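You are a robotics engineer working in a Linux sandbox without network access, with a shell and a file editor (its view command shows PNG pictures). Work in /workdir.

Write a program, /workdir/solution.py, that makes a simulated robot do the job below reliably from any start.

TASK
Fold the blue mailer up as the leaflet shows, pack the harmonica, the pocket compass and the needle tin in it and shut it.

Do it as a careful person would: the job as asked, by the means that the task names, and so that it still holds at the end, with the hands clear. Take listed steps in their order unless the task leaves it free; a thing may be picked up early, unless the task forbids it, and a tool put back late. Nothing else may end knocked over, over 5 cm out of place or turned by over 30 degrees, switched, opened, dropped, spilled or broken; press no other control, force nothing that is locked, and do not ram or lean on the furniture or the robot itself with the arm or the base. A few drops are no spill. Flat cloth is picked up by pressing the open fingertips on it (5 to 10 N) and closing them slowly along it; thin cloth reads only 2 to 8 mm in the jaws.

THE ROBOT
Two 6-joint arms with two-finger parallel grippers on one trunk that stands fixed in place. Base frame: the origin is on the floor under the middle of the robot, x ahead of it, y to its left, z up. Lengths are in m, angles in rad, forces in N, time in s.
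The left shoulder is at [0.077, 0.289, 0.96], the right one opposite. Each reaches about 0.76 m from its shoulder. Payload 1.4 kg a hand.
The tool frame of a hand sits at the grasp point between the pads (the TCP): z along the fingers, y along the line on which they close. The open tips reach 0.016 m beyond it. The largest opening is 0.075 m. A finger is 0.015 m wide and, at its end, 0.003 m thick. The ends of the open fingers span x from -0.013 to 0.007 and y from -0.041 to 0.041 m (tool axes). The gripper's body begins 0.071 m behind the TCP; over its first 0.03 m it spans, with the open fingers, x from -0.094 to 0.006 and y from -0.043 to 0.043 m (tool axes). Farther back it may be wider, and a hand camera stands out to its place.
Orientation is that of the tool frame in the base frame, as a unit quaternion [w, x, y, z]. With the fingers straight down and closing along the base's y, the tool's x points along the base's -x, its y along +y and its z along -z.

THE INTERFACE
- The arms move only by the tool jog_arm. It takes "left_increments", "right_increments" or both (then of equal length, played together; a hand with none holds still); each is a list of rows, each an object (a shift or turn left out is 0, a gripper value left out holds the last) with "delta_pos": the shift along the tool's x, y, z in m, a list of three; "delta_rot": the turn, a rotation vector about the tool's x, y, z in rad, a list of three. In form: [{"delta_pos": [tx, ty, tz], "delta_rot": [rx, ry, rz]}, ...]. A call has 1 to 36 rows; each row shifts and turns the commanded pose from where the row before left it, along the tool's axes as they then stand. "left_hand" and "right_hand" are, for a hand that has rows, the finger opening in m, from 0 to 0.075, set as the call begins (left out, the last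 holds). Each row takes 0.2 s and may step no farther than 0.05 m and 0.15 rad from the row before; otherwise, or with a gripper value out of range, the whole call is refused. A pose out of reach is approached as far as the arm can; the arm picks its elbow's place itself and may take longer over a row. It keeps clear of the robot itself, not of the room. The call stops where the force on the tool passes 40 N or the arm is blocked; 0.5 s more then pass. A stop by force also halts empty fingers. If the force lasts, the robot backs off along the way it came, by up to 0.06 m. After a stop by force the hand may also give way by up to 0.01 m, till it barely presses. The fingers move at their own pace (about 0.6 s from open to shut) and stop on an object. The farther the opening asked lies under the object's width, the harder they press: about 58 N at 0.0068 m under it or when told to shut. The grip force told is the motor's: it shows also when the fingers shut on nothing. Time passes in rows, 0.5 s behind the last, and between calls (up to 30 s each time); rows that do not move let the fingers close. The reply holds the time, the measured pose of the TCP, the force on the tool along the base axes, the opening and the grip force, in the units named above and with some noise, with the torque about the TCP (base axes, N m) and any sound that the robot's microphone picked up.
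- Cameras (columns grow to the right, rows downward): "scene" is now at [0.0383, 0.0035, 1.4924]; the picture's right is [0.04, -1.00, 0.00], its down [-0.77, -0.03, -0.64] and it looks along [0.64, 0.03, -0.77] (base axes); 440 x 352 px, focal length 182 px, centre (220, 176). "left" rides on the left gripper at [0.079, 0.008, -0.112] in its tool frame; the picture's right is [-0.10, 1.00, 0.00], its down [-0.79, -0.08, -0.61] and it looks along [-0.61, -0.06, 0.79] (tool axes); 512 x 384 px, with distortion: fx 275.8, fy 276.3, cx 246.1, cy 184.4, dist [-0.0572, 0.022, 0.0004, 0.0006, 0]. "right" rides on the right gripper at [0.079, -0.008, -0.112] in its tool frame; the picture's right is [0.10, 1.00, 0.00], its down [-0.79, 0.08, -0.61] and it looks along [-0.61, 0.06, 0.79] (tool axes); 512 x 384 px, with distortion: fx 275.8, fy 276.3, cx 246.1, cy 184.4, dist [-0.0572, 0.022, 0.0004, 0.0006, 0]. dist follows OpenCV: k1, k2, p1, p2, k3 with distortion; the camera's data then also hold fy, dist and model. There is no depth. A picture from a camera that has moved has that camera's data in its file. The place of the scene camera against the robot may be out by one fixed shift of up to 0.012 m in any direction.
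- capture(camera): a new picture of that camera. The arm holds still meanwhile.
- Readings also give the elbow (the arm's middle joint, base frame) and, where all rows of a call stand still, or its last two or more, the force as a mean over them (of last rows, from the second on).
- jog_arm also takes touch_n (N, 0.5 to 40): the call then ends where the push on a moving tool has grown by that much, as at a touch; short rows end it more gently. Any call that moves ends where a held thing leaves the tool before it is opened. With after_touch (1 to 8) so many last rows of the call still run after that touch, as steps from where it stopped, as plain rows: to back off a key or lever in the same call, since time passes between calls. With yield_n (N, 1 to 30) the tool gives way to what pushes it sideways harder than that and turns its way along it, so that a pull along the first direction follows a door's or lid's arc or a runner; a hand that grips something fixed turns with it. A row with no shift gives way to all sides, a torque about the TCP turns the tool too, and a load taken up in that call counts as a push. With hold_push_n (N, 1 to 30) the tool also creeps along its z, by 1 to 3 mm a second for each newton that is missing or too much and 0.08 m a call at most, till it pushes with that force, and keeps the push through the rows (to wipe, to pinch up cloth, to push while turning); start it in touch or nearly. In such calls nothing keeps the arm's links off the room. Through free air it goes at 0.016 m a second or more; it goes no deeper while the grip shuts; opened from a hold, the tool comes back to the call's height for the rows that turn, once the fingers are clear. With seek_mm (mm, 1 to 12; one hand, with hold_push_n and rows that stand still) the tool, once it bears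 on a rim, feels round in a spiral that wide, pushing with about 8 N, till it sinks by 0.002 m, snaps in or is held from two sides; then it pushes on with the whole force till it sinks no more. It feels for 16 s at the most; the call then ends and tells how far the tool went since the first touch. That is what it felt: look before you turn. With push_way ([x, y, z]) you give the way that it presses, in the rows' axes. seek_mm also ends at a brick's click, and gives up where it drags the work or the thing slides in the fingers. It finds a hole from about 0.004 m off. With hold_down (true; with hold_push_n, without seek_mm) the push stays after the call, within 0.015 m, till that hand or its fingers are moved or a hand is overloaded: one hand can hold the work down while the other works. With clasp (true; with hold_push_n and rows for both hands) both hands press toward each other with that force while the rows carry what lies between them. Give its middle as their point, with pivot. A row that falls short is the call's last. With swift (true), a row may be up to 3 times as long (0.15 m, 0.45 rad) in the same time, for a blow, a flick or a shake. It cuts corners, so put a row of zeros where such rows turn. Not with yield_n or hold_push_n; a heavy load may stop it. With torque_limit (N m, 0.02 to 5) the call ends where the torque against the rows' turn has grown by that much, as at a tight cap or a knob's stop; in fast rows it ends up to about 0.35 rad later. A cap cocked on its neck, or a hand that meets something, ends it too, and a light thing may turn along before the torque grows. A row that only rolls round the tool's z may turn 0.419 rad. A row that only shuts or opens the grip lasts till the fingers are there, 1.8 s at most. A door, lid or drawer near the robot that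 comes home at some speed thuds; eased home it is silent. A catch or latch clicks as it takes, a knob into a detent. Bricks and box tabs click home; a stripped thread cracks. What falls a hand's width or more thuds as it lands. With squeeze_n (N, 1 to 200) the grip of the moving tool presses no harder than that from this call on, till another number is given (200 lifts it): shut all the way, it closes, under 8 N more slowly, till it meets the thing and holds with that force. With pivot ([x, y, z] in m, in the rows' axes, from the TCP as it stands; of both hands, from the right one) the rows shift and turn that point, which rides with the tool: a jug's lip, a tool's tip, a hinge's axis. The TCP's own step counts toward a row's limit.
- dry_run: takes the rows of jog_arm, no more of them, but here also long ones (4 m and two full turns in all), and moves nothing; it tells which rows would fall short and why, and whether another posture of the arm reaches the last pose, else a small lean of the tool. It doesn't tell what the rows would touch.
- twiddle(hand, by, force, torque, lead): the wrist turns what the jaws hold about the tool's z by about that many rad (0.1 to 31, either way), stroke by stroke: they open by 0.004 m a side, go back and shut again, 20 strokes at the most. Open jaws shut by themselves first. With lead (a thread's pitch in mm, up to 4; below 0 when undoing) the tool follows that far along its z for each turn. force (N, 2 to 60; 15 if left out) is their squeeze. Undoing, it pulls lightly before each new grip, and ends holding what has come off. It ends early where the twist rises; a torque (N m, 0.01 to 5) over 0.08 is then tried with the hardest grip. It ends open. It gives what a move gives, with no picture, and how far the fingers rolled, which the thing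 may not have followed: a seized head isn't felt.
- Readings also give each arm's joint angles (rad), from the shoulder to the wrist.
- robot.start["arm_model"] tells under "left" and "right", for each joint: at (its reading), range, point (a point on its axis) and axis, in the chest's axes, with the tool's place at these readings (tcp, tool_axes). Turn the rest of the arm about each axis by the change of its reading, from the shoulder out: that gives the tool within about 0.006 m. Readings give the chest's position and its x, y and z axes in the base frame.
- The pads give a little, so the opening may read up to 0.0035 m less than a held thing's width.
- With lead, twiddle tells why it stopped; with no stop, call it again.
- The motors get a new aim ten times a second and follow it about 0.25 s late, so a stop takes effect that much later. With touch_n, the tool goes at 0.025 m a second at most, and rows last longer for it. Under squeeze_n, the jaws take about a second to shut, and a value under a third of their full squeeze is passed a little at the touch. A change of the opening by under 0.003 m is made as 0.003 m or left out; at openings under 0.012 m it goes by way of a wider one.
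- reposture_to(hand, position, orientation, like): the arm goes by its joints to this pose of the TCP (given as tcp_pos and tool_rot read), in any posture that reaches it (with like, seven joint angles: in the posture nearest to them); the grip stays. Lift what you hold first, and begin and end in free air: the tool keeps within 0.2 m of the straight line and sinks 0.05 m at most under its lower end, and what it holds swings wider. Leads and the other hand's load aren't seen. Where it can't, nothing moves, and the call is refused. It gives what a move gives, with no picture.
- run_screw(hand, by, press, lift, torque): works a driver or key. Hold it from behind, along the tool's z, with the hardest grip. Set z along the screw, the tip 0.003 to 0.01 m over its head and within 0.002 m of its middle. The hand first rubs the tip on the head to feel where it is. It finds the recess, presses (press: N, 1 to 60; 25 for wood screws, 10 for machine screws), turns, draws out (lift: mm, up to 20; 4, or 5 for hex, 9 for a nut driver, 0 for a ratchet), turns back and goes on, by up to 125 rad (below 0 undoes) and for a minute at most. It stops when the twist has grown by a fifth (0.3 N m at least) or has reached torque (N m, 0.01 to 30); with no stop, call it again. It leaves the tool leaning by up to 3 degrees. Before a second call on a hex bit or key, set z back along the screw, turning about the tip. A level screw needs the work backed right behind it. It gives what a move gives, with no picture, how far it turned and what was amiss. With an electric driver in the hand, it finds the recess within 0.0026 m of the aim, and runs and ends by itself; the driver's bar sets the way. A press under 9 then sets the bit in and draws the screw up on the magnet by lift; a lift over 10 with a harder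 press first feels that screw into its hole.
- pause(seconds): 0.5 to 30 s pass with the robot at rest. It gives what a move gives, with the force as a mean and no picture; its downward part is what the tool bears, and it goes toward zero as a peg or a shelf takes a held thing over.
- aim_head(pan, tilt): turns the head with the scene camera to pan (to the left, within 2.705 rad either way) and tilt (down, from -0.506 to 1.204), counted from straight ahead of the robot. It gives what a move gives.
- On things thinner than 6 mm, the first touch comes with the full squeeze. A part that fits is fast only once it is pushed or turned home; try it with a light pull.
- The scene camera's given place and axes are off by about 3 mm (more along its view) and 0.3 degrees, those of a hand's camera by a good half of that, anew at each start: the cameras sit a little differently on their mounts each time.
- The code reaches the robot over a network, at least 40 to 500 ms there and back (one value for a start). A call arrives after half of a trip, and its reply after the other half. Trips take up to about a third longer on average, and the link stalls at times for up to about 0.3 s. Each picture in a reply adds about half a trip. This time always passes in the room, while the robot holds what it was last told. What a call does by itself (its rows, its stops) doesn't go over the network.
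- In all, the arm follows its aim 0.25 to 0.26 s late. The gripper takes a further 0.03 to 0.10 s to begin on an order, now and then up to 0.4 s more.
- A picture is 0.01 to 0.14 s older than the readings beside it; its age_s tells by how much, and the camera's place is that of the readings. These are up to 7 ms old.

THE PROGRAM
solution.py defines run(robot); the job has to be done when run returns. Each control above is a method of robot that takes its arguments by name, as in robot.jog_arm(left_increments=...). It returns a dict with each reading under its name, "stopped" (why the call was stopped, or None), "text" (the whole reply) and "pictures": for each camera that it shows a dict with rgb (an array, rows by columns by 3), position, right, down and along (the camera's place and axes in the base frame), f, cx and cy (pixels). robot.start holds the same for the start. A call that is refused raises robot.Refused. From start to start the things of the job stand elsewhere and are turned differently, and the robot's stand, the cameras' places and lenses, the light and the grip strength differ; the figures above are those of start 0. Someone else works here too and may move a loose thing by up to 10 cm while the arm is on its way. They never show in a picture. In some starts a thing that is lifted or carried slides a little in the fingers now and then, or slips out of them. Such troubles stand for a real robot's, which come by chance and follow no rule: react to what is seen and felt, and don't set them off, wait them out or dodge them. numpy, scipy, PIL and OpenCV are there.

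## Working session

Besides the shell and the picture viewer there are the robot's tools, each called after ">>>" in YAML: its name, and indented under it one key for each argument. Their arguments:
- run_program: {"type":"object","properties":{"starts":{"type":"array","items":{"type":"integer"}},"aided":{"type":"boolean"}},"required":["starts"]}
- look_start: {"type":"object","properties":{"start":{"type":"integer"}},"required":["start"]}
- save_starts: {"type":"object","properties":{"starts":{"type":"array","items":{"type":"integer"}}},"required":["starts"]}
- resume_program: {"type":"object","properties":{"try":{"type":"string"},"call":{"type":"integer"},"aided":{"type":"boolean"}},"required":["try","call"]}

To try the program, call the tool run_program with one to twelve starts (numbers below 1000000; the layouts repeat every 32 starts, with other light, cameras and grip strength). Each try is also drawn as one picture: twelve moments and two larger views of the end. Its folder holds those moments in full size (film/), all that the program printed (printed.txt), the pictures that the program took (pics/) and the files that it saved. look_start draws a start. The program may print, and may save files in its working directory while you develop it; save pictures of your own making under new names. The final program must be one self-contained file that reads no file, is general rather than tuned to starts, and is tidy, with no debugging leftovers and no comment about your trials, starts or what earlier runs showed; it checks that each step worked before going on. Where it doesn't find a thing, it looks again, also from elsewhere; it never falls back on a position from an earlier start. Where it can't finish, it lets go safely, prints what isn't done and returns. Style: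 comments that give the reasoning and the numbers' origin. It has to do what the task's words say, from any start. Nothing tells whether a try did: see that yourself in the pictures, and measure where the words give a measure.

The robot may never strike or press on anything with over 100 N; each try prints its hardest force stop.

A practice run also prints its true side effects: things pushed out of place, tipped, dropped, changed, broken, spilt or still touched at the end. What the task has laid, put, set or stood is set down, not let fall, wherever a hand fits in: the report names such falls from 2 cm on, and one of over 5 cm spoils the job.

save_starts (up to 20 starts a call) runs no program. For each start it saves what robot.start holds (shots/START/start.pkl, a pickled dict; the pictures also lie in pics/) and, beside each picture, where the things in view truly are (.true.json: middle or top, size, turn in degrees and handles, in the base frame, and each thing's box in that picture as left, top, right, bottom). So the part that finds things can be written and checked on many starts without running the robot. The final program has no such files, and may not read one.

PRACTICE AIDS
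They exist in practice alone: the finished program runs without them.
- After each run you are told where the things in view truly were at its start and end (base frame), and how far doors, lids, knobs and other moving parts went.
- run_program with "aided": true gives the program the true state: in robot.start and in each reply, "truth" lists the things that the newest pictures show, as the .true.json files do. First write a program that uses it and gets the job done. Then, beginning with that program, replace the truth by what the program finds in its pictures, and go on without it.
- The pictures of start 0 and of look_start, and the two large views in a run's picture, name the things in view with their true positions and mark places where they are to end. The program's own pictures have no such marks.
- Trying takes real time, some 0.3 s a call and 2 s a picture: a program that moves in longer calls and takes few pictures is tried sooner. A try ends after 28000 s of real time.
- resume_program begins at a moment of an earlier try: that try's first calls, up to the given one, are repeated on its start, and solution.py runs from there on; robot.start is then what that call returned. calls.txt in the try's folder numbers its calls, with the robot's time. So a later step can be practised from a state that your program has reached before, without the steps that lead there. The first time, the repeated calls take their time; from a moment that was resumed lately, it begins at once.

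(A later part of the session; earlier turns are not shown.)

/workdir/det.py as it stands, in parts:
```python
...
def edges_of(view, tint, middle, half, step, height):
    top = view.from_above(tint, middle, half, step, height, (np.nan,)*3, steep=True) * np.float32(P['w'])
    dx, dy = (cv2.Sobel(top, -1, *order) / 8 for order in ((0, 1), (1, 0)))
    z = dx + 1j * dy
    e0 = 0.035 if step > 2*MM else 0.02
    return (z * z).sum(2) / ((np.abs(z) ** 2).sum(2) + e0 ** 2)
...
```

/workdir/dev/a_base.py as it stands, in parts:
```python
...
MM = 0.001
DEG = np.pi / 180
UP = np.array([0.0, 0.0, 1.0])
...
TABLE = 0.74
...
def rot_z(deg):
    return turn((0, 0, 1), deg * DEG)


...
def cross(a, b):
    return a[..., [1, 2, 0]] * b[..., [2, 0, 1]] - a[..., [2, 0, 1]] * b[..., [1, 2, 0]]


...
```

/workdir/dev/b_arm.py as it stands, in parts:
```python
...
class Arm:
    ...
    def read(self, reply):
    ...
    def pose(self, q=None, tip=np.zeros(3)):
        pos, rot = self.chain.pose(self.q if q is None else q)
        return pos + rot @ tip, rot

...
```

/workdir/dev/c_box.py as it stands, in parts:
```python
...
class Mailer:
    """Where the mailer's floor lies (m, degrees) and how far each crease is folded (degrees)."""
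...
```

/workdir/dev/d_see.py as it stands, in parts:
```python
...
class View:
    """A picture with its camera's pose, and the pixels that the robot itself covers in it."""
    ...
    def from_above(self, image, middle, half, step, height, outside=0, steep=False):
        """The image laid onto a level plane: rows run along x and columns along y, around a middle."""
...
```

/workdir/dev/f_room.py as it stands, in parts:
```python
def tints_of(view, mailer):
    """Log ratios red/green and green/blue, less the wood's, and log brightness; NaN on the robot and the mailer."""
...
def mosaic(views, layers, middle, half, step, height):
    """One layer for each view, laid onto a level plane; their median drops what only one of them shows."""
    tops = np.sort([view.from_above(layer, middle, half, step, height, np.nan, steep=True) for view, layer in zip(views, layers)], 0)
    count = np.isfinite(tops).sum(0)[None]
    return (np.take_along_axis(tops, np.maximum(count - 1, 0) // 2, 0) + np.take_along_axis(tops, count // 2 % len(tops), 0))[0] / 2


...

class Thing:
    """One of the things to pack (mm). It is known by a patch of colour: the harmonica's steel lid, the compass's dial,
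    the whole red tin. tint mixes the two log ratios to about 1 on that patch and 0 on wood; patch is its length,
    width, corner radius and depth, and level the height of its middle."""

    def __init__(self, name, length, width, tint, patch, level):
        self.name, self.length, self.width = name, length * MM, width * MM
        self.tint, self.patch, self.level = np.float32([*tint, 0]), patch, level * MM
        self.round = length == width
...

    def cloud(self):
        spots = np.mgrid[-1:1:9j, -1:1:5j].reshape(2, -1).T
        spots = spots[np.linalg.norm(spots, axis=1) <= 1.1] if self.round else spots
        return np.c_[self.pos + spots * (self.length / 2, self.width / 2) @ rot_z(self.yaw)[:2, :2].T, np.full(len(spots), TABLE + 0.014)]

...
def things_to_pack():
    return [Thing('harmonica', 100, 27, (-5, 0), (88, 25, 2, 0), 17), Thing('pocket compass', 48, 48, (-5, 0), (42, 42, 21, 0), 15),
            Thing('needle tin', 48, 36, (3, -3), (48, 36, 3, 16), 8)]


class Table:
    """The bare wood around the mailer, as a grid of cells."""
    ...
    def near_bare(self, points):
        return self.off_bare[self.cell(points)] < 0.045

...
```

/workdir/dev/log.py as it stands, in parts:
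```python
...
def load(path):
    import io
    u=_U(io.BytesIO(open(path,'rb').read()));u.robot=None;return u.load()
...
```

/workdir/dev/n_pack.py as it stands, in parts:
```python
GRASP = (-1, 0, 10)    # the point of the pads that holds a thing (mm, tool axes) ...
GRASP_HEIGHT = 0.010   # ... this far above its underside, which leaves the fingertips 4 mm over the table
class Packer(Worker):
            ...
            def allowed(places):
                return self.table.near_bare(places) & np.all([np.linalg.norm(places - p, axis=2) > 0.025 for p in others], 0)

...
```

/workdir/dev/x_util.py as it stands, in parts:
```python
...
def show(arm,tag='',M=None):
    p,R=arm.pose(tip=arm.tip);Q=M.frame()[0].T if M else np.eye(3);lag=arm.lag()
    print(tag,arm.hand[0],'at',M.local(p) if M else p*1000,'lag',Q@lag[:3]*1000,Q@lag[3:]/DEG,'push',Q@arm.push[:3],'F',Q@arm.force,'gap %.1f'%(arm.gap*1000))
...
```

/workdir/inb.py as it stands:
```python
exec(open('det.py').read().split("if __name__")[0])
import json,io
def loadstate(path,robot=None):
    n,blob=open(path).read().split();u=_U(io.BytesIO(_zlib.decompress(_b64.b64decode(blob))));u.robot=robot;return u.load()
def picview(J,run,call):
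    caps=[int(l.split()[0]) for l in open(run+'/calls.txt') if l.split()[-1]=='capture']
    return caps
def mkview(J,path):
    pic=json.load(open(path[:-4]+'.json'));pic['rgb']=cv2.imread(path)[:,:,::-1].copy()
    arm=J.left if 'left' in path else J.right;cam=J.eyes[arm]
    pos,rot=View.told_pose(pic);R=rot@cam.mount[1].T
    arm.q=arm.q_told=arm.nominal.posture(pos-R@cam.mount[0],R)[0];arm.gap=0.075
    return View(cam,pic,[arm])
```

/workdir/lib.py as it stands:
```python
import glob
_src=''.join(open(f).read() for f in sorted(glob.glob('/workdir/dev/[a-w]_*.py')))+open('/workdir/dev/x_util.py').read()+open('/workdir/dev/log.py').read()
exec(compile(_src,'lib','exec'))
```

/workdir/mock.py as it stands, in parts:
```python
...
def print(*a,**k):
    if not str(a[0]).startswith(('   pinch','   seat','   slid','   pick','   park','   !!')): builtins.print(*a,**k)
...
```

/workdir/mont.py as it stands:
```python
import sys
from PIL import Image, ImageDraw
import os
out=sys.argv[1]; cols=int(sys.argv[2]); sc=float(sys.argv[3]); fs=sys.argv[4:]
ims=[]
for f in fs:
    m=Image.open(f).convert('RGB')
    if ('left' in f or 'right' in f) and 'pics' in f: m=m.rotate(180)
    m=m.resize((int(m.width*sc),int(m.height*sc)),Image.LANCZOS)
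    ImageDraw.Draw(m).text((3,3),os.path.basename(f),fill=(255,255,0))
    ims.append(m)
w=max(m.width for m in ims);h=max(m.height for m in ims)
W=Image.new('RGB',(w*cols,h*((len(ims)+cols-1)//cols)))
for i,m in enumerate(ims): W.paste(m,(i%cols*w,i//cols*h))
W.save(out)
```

```bash
cd /workdir; mkdir -p old/dev6; cp dev/* old/dev6/; python3 - <<'E'
s=open('dev/f_room.py').read()
a=s.index('class Thing:');b=s.index('    def cloud(self):\n        spots')
new='''def edges_of(tints, least):
    """Each edge in a picture as a complex number: its angle is twice that of the normal, whichever side is darker,
    and its size nears 1 where the step per pixel passes least. Colour counts more than brightness."""
    along_x, along_y = (cv2.Sobel(tints * np.float32([2.5, 1.5, 1]), -1, *order) / 8 for order in ((0, 1), (1, 0)))
    slope = along_x + 1j * along_y
    return (slope ** 2).sum(2) / ((np.abs(slope) ** 2).sum(2) + least ** 2)


class Thing:
    """One of the things to pack (mm). It is known by a patch on its top: the harmonica's steel lid, the compass's
    dial, the tin's red lid. patch is its length, width and corner radius; tint mixes the two log ratios to about 1 on
    it and 0 on wood."""
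    HEIGHT = 0.016

    def __init__(self, name, length, width, tint, patch):
        self.name, self.length, self.width = name, length * MM, width * MM
        self.tint, self.patch = np.float32([*tint, 0]), patch
        self.round = length == width
        self.pos, self.yaw = None, 0.0   # on the table; of a round thing, yaw is where its loop points

    def search(self, views, tints, middle, half, step, yaws, allowed=None, floor=TABLE, on_wood=True):
        """Score, place and turn of the best match. Each sixth of the patch's outline has to show. On wood, each sixth
        should also have the tint and none of the rim around it, and farther out there should be nothing: a copper
        can's top looks like the dial. Colour alone would not do, as steel mirrors the room and glare washes it out."""
        size = int((self.patch[0] / 2 + 28) * MM / step) + 1
        half = np.round(np.array(half) / step) * step
        plane = middle, half + size * step, step, floor + self.HEIGHT
        colour = np.nan_to_num(mosaic(views, [t @ self.tint for t in tints], *plane))
        edges = np.array([edges_of(view.from_above(t, *plane, (np.nan,) * 3, steep=True), 0.012 + 8 * step) for view, t in zip(views, tints)])
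        edges = np.nansum(edges, 0) / np.maximum(np.isfinite(edges).sum(0), 1)
        clutter, colour = np.abs(edges) + 2 * np.clip(-colour - 0.8, 0, 1), np.clip(colour, -0.3, 1.5)
        grid = np.moveaxis(np.mgrid[-size:size + 1, -size:size + 1], 0, 2) * step / MM
        corner, radius, best = np.array(self.patch[:2]) / 2, self.patch[2], (-np.inf,)

        def mean(image, area, factor=1.0):
            return cv2.filter2D(np.float32(image), -1, np.float32(area * factor / area.sum()))[size:-size, size:-size]

        for yaw in [self.yaw] if self.round else yaws:
            local = grid @ rot_z(yaw)[:2, :2]
            beyond = np.abs(local) - corner + radius
            outside = np.linalg.norm(np.maximum(beyond, 0), axis=2) + np.minimum(beyond.max(2), 0) - radius
            sixths = np.round(np.arctan2(local[..., 1] / corner[1], local[..., 0] / corner[0]) / (60 * DEG)) % 6 == np.arange(6)[:, None, None]
            normal = 2 * np.arctan2(*np.gradient(outside)[::-1])
            band, within = np.exp(-0.5 * (outside / max(1.2, 0.6 * step / MM)) ** 2), np.clip(0.5 - outside * MM / step, 0, 1)
            line = [mean(edges.real, part, np.cos(normal)) + mean(edges.imag, part, np.sin(normal)) for part in band * sixths]
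            score = (np.min(line, 0) + np.mean(line, 0)) / 2
            if on_wood:
                face, rim = ([mean(colour, part) for part in area * sixths] for area in (within, (1 - within) * (outside < 8)))
                score += np.clip(np.min(face, 0) - np.max(rim, 0) + np.mean(face, 0) - np.mean(rim, 0), -2, 1.6) / 4
                score -= 0.7 * mean(clutter, (outside > 16) & (outside < 27))
            places = middle - half + np.moveaxis(np.indices(score.shape), 0, 2) * step
            if allowed:
                score = score * allowed(places)
            if score.max() > best[0]:
                best = score.max(), places[np.unravel_index(score.argmax(), score.shape)], yaw
        return best

'''
s=s[:a]+new+s[b:]
s=s.replace('''    return [Thing('harmonica', 100, 27, (-5, 0), (88, 25, 2, 0), 17), Thing('pocket compass', 48, 48, (-5, 0), (42, 42, 21, 0), 15),
            Thing('needle tin', 48, 36, (3, -3), (48, 36, 3, 16), 8)]''','''    return [Thing('harmonica', 100, 27, (-5, 0), (88, 25, 2)), Thing('pocket compass', 48, 48, (-5, 0), (42, 42, 21)),
            Thing('needle tin', 48, 36, (3, -3), (48, 36, 3))]''')
open('dev/f_room.py','w').write(s)
E
cat > det2.py <<'E'
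exec(open('lib.py').read())
import sys,warnings;warnings.simplefilter('ignore')
np.set_printoptions(precision=1)
if sys.argv[1]=='f':
    for p in sys.argv[2:]:
        d=load(p);V=d['views'];T=[tints_of(v,d['box']) for v in V];table=Table(V,T,d['box']);s=p[5:17]
        for th in things_to_pack():
            if th.name not in d['truth']: continue
            tp,ty=d['truth'][th.name];A=(V,T,np.array([0.5,0.0]),(0.33,0.69),3*MM,np.arange(-90,90,10))
            sc,pos,yaw=th.search(*A,table.near_bare)
            f,fp,_=th.search(*A,lambda pl:table.near_bare(pl)&(np.linalg.norm(pl-tp,axis=2)>0.03))
            s+=' | %s %.2f %s %d / %.2f %s'%(th.name[:4],sc,((pos-tp)*1e3).round(),0 if th.round else (yaw-ty+90)%180-90,f,(fp*1e3).round())
        print(s)
else:
    for p in sys.argv[2:]:
        d=load(p);V=[d['view']];T=[tints_of(v,d['box']) for v in V];th=[t for t in things_to_pack() if t.name==d['name']][0];tp,ty=d['truth']
        s0,pos,yaw=th.search(V,T,d['before'][0],0.12,3*MM,np.arange(-90,90,7.5))
        f=th.search(V,T,d['before'][0],0.12,3*MM,np.arange(-90,90,7.5),lambda pl:np.linalg.norm(pl-tp,axis=2)>0.03)[0]
        sc,pos,yaw=th.search(V,T,pos,0.006,MM,yaw+np.arange(-9,10,1.5))
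        print(p[5:22],th.name[:4],'%.2f/%.2f fine %.2f'%(s0,f,sc),(pos-tp)*1e3,0 if th.round else round((yaw-ty+90)%180-90))
E
(python3 det2.py f runs/063_start{0,2}/f0088.pk runs/068*/f0*.pk > /tmp/f.txt &  python3 det2.py s runs/063*/s0*.pk runs/068*/s0*.pk  > /tmp/s.txt; wait); cat /tmp/f.txt; sort -k2,2 -s /tmp/s.txt
```

```text
063_start0/f | harm 1.01 [-0. -1.] -2 / 0.10 [665. 549.] | pock 1.14 [-1.  0.] 0 / 0.20 [437. 243.] | need 0.90 [-2.  0.] 4 / 0.29 [ 548. -222.]
063_start2/f | harm 0.95 [ 2. -1.] 4 / 0.09 [ 536. -462.] | pock 1.10 [-0.  0.] 0 / 0.29 [536. 423.] | need 0.82 [-0. -1.] 5 / 0.31 [ 449. -135.]
068_start13/ | harm 0.97 [ 1. -2.] 0 / 0.29 [830. 651.] | pock 1.17 [ 0. -0.] 0 / 0.18 [ 431. -603.] | need 0.70 [-2. -1.] 7 / 0.40 [ 464. -174.]
068_start22/ | harm 0.83 [-1. -2.] -3 / 0.09 [ 578. -531.] | pock 1.04 [ 1. -1.] 0 / 0.24 [ 476. -618.] | need 0.89 [-3. -0.] 3 / 0.39 [ 626. -243.]
068_start24/ | harm 0.66 [ 1. -1.] -4 / 0.05 [317. 582.] | pock 0.75 [ 0. -1.] 0 / 0.09 [590. 411.] | need 0.63 [-2. -3.] 5 / 0.22 [ 428. -372.]
068_start5/f | harm 0.66 [-1.  0.] -2 / 0.06 [ 485. -558.] | pock 1.12 [1. 0.] 0 / 0.14 [371. 354.] | need 0.88 [-5. -4.] 5 / 0.28 [ 545. -201.]
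063_start0/s0092. harm 0.79/0.00 fine 0.92 [-1.  1.] 0
063_start0/s0109. harm 1.01/0.00 fine 1.10 [0.9 2.1] 0
063_start13/s0089 harm 0.89/0.00 fine 0.93 [ 3. -3.] 0
063_start13/s0104 harm 0.88/0.00 fine 0.88 [ 2.8 -4.4] 0
063_start2/s0093. harm 0.55/0.00 fine 0.61 [ 1. -3.] 0
063_start2/s0110. harm 0.85/0.00 fine 0.85 [ 0.9 -1.1] 0
063_start24/s0087 harm 0.42/0.07 fine 0.72 [-1. -3.] 0
063_start24/s0108 harm 0.34/0.04 fine 0.57 [ 1.3 -3.1] 0
068_start13/s0090 harm 0.88/0.01 fine 0.93 [ 4. -3.] 0
068_start13/s0106 harm 0.17/0.09 fine 0.17 [24. -8.] 0
068_start13/s0109 harm 0.73/0.00 fine 0.80 [ 3. -5.] 0
068_start13/s0125 harm 0.92/0.03 fine 1.00 [ 0.8 -4.5] 0
068_start13/s0846 harm 0.92/0.01 fine 0.97 [ 2. -5.] 0
068_start22/s0094 harm 0.82/0.02 fine 0.98 [ 2. -4.] 0
068_start22/s0112 harm 0.51/0.08 fine 0.53 [ 2. -3.] 0
068_start22/s0117 harm 0.85/0.01 fine 0.94 [-1. -2.] 0
068_start22/s0134 harm 0.84/0.00 fine 1.02 [ 3.3 -2.4] 0
068_start22/s0869 harm 0.62/0.00 fine 0.86 [ 5. -4.] 0
068_start24/s0093 harm 0.43/0.08 fine 0.72 [-1. -2.] 0
068_start24/s0109 harm 0.31/0.06 fine 0.54 [-0.5 -1.9] 0
068_start5/s0097. harm 0.95/0.00 fine 0.97 [ 0. -1.] 1
068_start5/s0115. harm 0.46/0.03 fine 0.55 [ 2.9 -2.8] 0
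068_start5/s0853. harm 0.38/0.02 fine 0.44 [ 5. -3.] 2
063_start0/s0135. need 0.69/0.00 fine 0.81 [0. 2.] 0
063_start0/s0153. need 0.60/0.00 fine 0.82 [0.9 1.1] 0
068_start13/s0906 need 0.84/0.00 fine 0.76 [-3.  4.] 2
068_start13/s0925 need 0.91/0.00 fine 0.82 [0.8 0.5] 0
068_start13/s0930 need 0.61/0.00 fine 0.71 [0. 1.] 0
068_start22/s0140 need 0.71/0.01 fine 0.84 [-3. -1.] 0
068_start22/s0158 need 0.76/0.00 fine 0.83 [-2.7  1.6] 0
068_start5/s0146. need 0.70/0.01 fine 0.71 [-4.  0.] 0
068_start5/s0161. need 0.72/0.02 fine 0.80 [-3.1  0.2] 0
063_start0/s0113. pock 0.78/0.00 fine 0.92 [ 3. -2.] 0
063_start0/s0130. pock 0.94/0.00 fine 1.06 [ 3.  -2.6] 0
063_start13/s0108 pock 1.00/0.00 fine 1.02 [ 2. -1.] 0
063_start13/s0126 pock 0.90/0.00 fine 0.97 [ 1.3 -1.8] 0
063_start2/s0115. pock 0.93/0.00 fine 0.92 [ 1. -1.] 0
063_start2/s0136. pock 0.85/-0.00 fine 0.85 [ 1.8 -3. ] 0
063_start24/s0113 pock 0.63/0.12 fine 0.79 [ 0. -2.] 0
063_start24/s0130 pock 0.74/0.00 fine 0.83 [ 1.  -0.8] 0
068_start13/s0130 pock 1.01/0.00 fine 1.02 [ 2. -2.] 0
068_start13/s0148 pock 0.90/0.00 fine 0.98 [ 2.3 -1.8] 0
068_start13/s0878 pock 0.94/0.00 fine 0.99 [ 3. -2.] 0
068_start24/s0114 pock 0.65/0.10 fine 0.77 [ 0. -1.] 0
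068_start24/s0132 pock 0.76/-0.00 fine 0.84 [ 0.2 -0.7] 0
068_start5/s0120. pock 0.76/0.00 fine 0.83 [ 4. -1.] 0
068_start5/s0140. pock 0.76/0.00 fine 0.79 [ 3.9 -2.1] 0
```

```bash
cd /workdir; ls runs/070_start13/pics/*png | sort -V | xargs -n1 basename | awk -F_ '$1>860 && $1<1010' | tr '\n' ' '; echo; ls runs/068_start22/pics/*png | sort -V | tail -3;  python3 mont.py v/a.png 4 0.75 $(ls runs/070_start13/pics/*png | sort -V | awk -F'[/_]' '$5>878 && $5<1000' | head -11) $(ls runs/068_start22/pics/*png | sort -V | tail -1)
```

```text
873_scene.png 874_left.png 875_right.png 878_scene.png 879_left.png 880_right.png 885_right.png 899_right.png 912_right.png 915_right.png 930_right.png 946_right.png 952_left.png 974_left.png 979_left.png 989_left.png 1006_left.png 
runs/068_start22/pics/909_right.png
runs/068_start22/pics/912_right.png
runs/068_start22/pics/923_right.png
```

View /workdir/v/a.png

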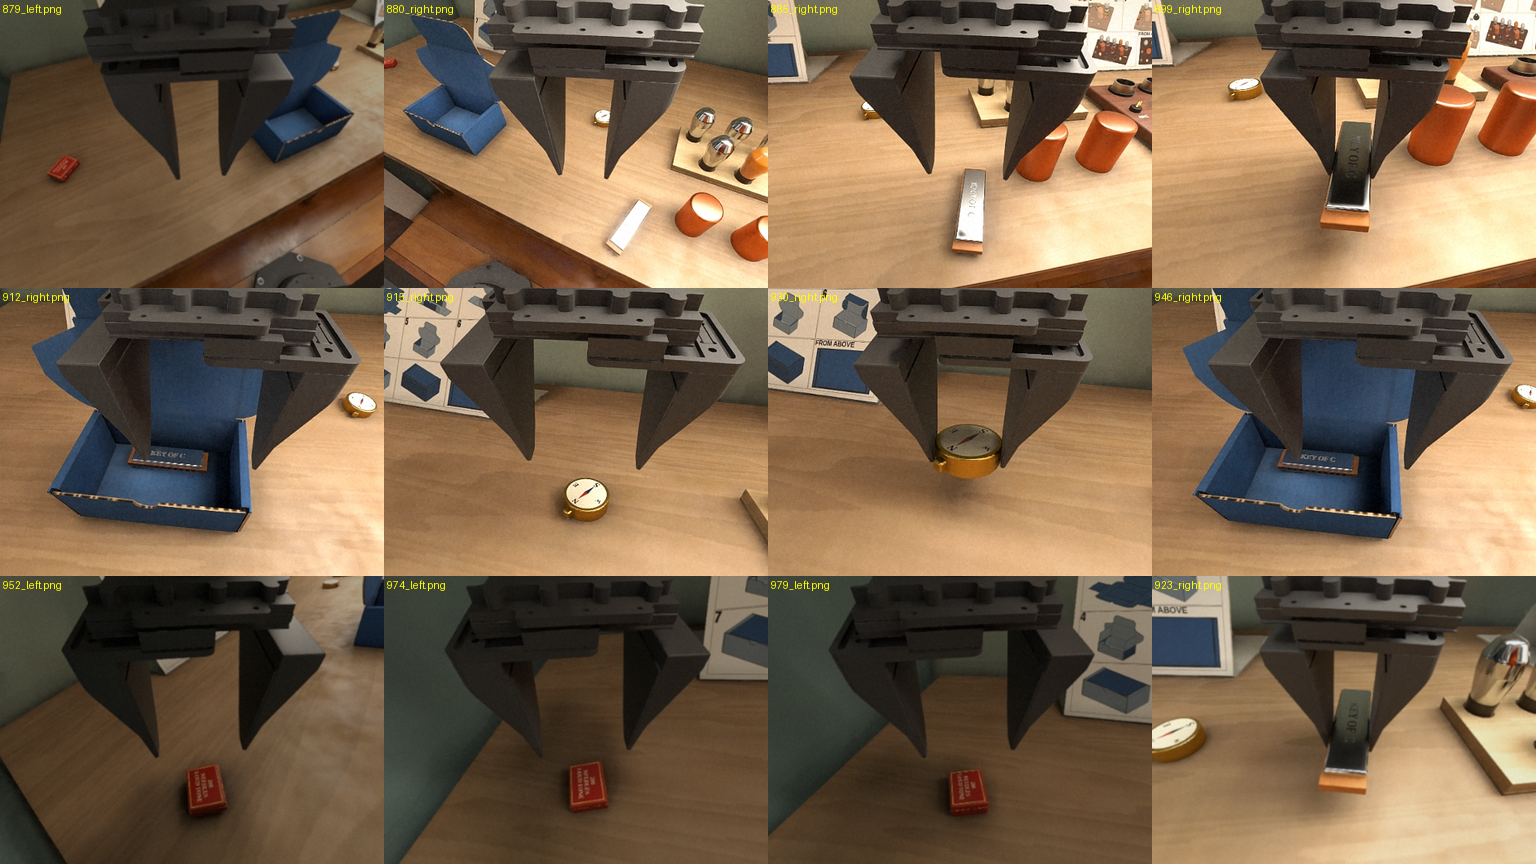

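```bash
cd /workdir; python3 - <<'E'
exec(open('inb.py').read())
np.set_printoptions(precision=1)
for run,st,pics in (('runs/068_start13','state_left_side.txt',[('900_right',0),('929_right',1),('986_left',2)]),('runs/070_start13','state_left_side.txt',[('899_right',0),('930_right',1),('989_left',2)]),('runs/068_start22','state_left_side.txt',[('923_right',0)])):
    J=loadstate(run+'/'+st)
    for p,i in pics:
        thing=things_to_pack()[i];arm=J.left if 'left' in p else J.right
        v=mkview(J,run+'/pics/'+p+'.png');arm.gap=thing.width;v=View(v.camera,{**json.load(open(run+'/pics/'+p+'.json')),'rgb':v.rgb},[arm])
        T=[tints_of(v,Mailer(-9,0,0))];pos,rot=arm.pose(tip=np.array(GRASP)*MM)
        ahead = cross(rot[:, 1], UP);yaw = np.arctan2(ahead[1], ahead[0]) / DEG
        s=run[5:]+' '+p
        for w in (True,False):
          for dz in (0,-0.005):
            score, seen, _ = thing.search([v], T, pos[:2], 0.02, MM, [yaw], floor=pos[2] - GRASP_HEIGHT+dz,on_wood=w)
            s+=' | %.2f %s'%(score, (seen - pos[:2]) @ rot_z(yaw)[:2, :2] * 1e3)
        print(s)
E
```

```text
Traceback (most recent call last):
  File "<stdin>", line 13, in <module>
  File "lib", line 901, in search
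TypeError: edges_of() missing 4 required positional arguments: 'middle', 'half', 'step', and 'height'
```

```bash
cd /workdir; sed -i "1s/.*/exec(open('lib.py').read());import warnings;warnings.simplefilter('ignore')/" inb.py; cat > inh.py <<'E'
exec(open('inb.py').read())
np.set_printoptions(precision=1)
for run,st,pics in (('runs/068_start13','state_left_side.txt',[('900_right',0),('929_right',1),('986_left',2)]),('runs/070_start13','state_left_side.txt',[('899_right',0),('930_right',1),('989_left',2)]),('runs/068_start22','state_left_side.txt',[('923_right',0)])):
    J=loadstate(run+'/'+st)
    for p,i in pics:
        thing=things_to_pack()[i];arm=J.left if 'left' in p else J.right
        v=mkview(J,run+'/pics/'+p+'.png');arm.gap=thing.width;v=View(v.camera,{**json.load(open(run+'/pics/'+p+'.json')),'rgb':v.rgb},[arm])
        T=[tints_of(v,Mailer(-9,0,0))];pos,rot=arm.pose(tip=np.array(GRASP)*MM)
        ahead = cross(rot[:, 1], UP);yaw = np.arctan2(ahead[1], ahead[0]) / DEG
        s=run[5:]+' '+p
        for w in (True,False):
          for dz in (0,-0.005):
            score, seen, _ = thing.search([v], T, pos[:2], 0.02, MM, [yaw], floor=pos[2] - GRASP_HEIGHT+dz,on_wood=w)
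            s+=' | %.2f %s'%(score, (seen - pos[:2]) @ rot_z(yaw)[:2, :2] * 1e3)
        print(s)
E
python3 inh.py
```

```text
068_start13 900_right | 0.40 [ 2.2 -0.5] | 0.37 [8.2 0.1] | 0.26 [1.9 0.5] | 0.28 [9.  1.3]
068_start13 929_right | 0.54 [-1.   0.1] | 0.51 [6.1 0.3] | 0.39 [-1.1 -0.9] | 0.40 [6.1 0.3]
068_start13 986_left | -0.02 [-2.2 -0.3] | 0.01 [5.4 0.2] | 0.20 [-1.5  1.6] | 0.22 [6.7 0.8]
070_start13 899_right | 0.34 [ 4.4 -0.9] | 0.32 [10.4 -0.3] | 0.26 [3.9 1. ] | 0.27 [11.1  0.9]
070_start13 930_right | 0.49 [10.  -0.1] | 0.30 [19.2  1. ] | 0.39 [10.  -0.1] | 0.27 [15.3  2.4]
070_start13 989_left | 0.02 [ 3.5 -2.2] | 0.03 [10.5 -3.4] | 0.20 [3.5 1. ] | 0.22 [13.  1.]
068_start22 923_right | 0.42 [12.3 -0.7] | 0.23 [18.4 -0.6] | 0.24 [12.2  0.3] | 0.17 [18.1  1.4]
```

```bash
cd /workdir; sed -n '/===== fold_wings/,$p' runs/075_start13/notes.txt | cut -c1-200
```

```text
827 ===== fold_wings
833 M pinch<pinch_tuck err 3 1 0.6 (prior 1 -3 -0.2) fw=89 bw=89 l=-7(+3) tf=17(-5) lfe=90 lbe=89 low=93 lwt=94 liw=90 llw=-0(-4) rfe=90 rbe=90 row=90(-3) rwt=93 riw=86(+4) misfit 0.04
843    pinch tuck flap right 2.0
849 M push_flap<fold_wings err 2 1 1.0 (prior 2 1 0.6) fw=89 bw=89 l=-6 tf=17 lfe=89 lbe=89 low=90(+4) lwt=94 liw=86(+4) rfe=90 rbe=90 row=90(-3) rwt=93 riw=86(+4) rlw=0(+7) misfit 0.03
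874   w -1 l=-5 tf=15 llw=158 rlw=0 box [10. -4.] 2.0 | at [ 38  40 123] push [ 2.1 -1.7 -0.2] lag [-1  0  1]
894 M pinch<pinch_tuck err 3 -2 -0.1 (prior -5 -0 1.0) fw=90 bw=90 l=-6(+3) tf=17 lfe=89 lbe=89 low=90(+4) lwt=94 liw=86(+4) llw=95(+7) rfe=90 rbe=90 row=90(-3) rwt=93 riw=86(+4) misfit 0.03
904    pinch tuck flap left 2.0
910 M push_flap<fold_wings err 4 -0 -0.8 (prior 1 -2 -0.1) fw=90 bw=90 l=-6(+3) tf=16(-3) lfe=89 lbe=89 low=90(+4) lwt=94 liw=86(+4) llw=95(+6) rfe=89 rbe=89 row=90(-3) rwt=93 riw=86(+4) misfit 0.03
936   w -1 l=-6 tf=16 llw=95 rlw=163 box [1. 0.] 1.0 | at [ 37 -39 120] push [ 0.9 -0.8 -0. ] lag [-2 -1  3]
954   w 0 l=-6 tf=88 llw=95 rlw=97 box [-4.  5.] 6.0 | at [ 53  35 158] push [  0.   0. -10.] lag [2 0 9]
959 == checkpoint fold_wings t 1147.8
959 ===== shut
965 M close_lid<shut err 3 -3 0.2 (prior 6 -4 0.0) fw=90 bw=90 l=-7 tf=51 lfe=89 lbe=89 low=90(+4) lwt=93 liw=86(+4) llw=95(+5) rfe=89 rbe=89 row=90(-3) rwt=93 riw=86(+4) rlw=96(-16) misfit 0.03
972   w 0 l=-5 tf=54 llw=95 rlw=96 box [-3.  3.] 0.0 | at [ 28  17 194] push [-0.6  0.  -0.8] lag [ 1 -2 -7]
974   w 2 l=-3 tf=61 llw=95 rlw=96 box [-3.  3.] 0.0 | at [ 25  17 185] push [-0.4  0.  -3.4] lag [ 0 -2 -2]
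976   w 4 l=-2 tf=70 llw=95 rlw=96 box [-3.  3.] 0.0 | at [ 21  17 179] push [ 0.1 -0.  -4.5] lag [ 0 -2 -2]
978   w 6 l=-2 tf=76 llw=95 rlw=96 box [-3.  3.] 0.0 | at [ 21  17 176] push [ 0.8 -0.  -4.9] lag [-2 -2 -3]
980   w 8 l=-3 tf=87 llw=95 rlw=96 box [-3.  3.] 1.0 | at [ 21  18 170] push [ 1.5 -0.  -5.5] lag [-5 -3 -3]
982   w 10 l=-3 tf=95 llw=95 rlw=96 box [-3.  3.] 1.0 | at [ 21  17 165] push [ 1.9 -0.  -5.3] lag [-9 -2 -5]
984   w 12 l=-3 tf=104 llw=95 rlw=96 box [-3.  3.] 1.0 | at [ 20  17 159] push [ 1.9 -0.  -5.2] lag [-10  -2  -6]
986   w 14 l=-2 tf=107 llw=95 rlw=96 box [-3.  3.] 0.0 | at [ 19  17 157] push [ 1.2 -0.  -5.4] lag [-9 -2 -7]
988   w 40 l=-0 tf=102 llw=95 rlw=96 box [-3.  3.] 0.0 | at [ 15  17 159] push [-0.2  0.  -1. ] lag [ -4  -2 -15]
990   w 0 l=10 tf=107 llw=95 rlw=96 box [-3.  3.] 0.0 | at [  0  17 149] push [-0.2  0.  -3.5] lag [ 5 -2 -8]
992   w 2 l=12 tf=110 llw=95 rlw=96 box [-3.  3.] 0.0 | at [ -4  17 145] push [ 0.2 -0.  -3.5] lag [  2  -2 -10]
994   w 4 l=11 tf=116 llw=95 rlw=96 box [-3.  3.] 0.0 | at [ -9  16 137] push [ 0.4 -0.  -3.5] lag [-1 -1 -8]
996   w 6 l=14 tf=117 llw=95 rlw=96 box [-3.  3.] 0.0 | at [-13  16 133] push [ 0.5 -0.  -3.5] lag [ -4  -1 -11]
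998   w 8 l=19 tf=120 llw=95 rlw=96 box [-3.  3.] 0.0 | at [-18  16 125] push [ 0.2  0.  -3.8] lag [ -4  -1 -11]
1000   w 10 l=25 tf=121 llw=95 rlw=96 box [-3.  3.] 0.0 | at [-24  15 117] push [-0.2 -0.  -4.3] lag [ -3   0 -11]
1002   w 12 l=33 tf=120 llw=95 rlw=96 box [-3.  3.] 0.0 | at [-32  16 108] push [-0.8  0.  -5. ] lag [ 2 -1 -6]
1005 M close_lid<shut err 2 -1 0.1 (prior 3 -3 0.2) fw=90 bw=91 l=33 tf=120(-4) lfe=89 lbe=89 low=90(+4) lwt=93 liw=86(+4) llw=95(+6) rfe=89 rbe=89 row=90(-3) rwt=93 riw=86(+4) rlw=96(-12) misfit 0.06
1007   w 44 l=37 tf=116 llw=95 rlw=96 box [-2.  1.] 0.0 | at [-37  14 102] push [-1.  -0.  -5.3] lag [ 6  1 -4]
1009   w 0 l=50 tf=110 llw=95 rlw=96 box [-2.  1.] 0.0 | at [-46  15  89] push [-0.7 -0.  -5.7] lag [11  0  0]
1011   w 2 l=56 tf=107 llw=95 rlw=96 box [-2.  1.] 0.0 | at [-49  15  82] push [-0.3  0.  -5.8] lag [12  0 -2]
1013   w 4 l=70 tf=104 llw=95 rlw=96 box [-1.  2.] 0.0 | at [-52  17  64] push [-0.3 -0.  -6.6] lag [14 -2  6]
1015   w 6 l=69 tf=106 llw=95 rlw=96 box [5. 0.] 0.0 | at [-45  17  64] push [ 0.5 -0.  -6.3] lag [ 7 -2 -3]
1017   w 8 l=69 tf=106 llw=95 rlw=96 box [5. 0.] 0.0 | at [-46  17  63] push [-0.1  0.  -8. ] lag [ 8 -2 -4]
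1019   w 48 l=70 tf=103 llw=95 rlw=96 box [5. 0.] 1.0 | at [-4 16 83] push [-0.4  0.  -7.9] lag [ 2 -1  2]
1021   w 54 l=83 tf=96 llw=95 rlw=96 box [-12.  10.] 0.0 | at [-17  25  71] push [-0.3 -0.  -7.8] lag [ 15 -10  14]
1023   w 66 l=84 tf=95 llw=95 rlw=96 box [-13.  10.] 0.0 | at [-17  28  74] push [ 0.2  0.  -5.1] lag [ 15 -13  12]
1025   w 0 l=84 tf=95 llw=95 rlw=96 box [-13.  10.] 0.0 | at [-11  22  75] push [ 0.7 -0.  -4. ] lag [ 7 -7  5]
1027   w 2 l=84 tf=95 llw=95 rlw=96 box [-13.  10.] 0.0 | at [-3 18 75] push [ 1.5 -0.  -3.2] lag [-2 -3 -1]
1029   w 4 l=84 tf=95 llw=95 rlw=96 box [-13.  10.] 0.0 | at [-2 17 74] push [ 1.6  0.  -2.9] lag [-3 -2 -5]
1031   w 6 l=88 tf=91 llw=95 rlw=96 box [-11.  10.] 0.0 | at [-1 18 66] push [ 2.4  0.  -4.2] lag [-4 -3 -4]
1033   w 8 l=90 tf=89 llw=95 rlw=96 box [-11.  10.] 0.0 | at [-1 18 64] push [ 2.3  0.  -4.9] lag [-4 -3 -4]
1039 M shut err 2 -3 0.9 (prior 11 -10 0.1) fw=89 bw=91 l=92(-7) tf=88 lfe=89 lbe=89 low=90(+4) lwt=92 liw=87(+3) llw=95(+5) rfe=89 rbe=89 row=90(-3) rwt=92 riw=88 rlw=96(-12) misfit 0.03
1039 == checkpoint shut t None
```

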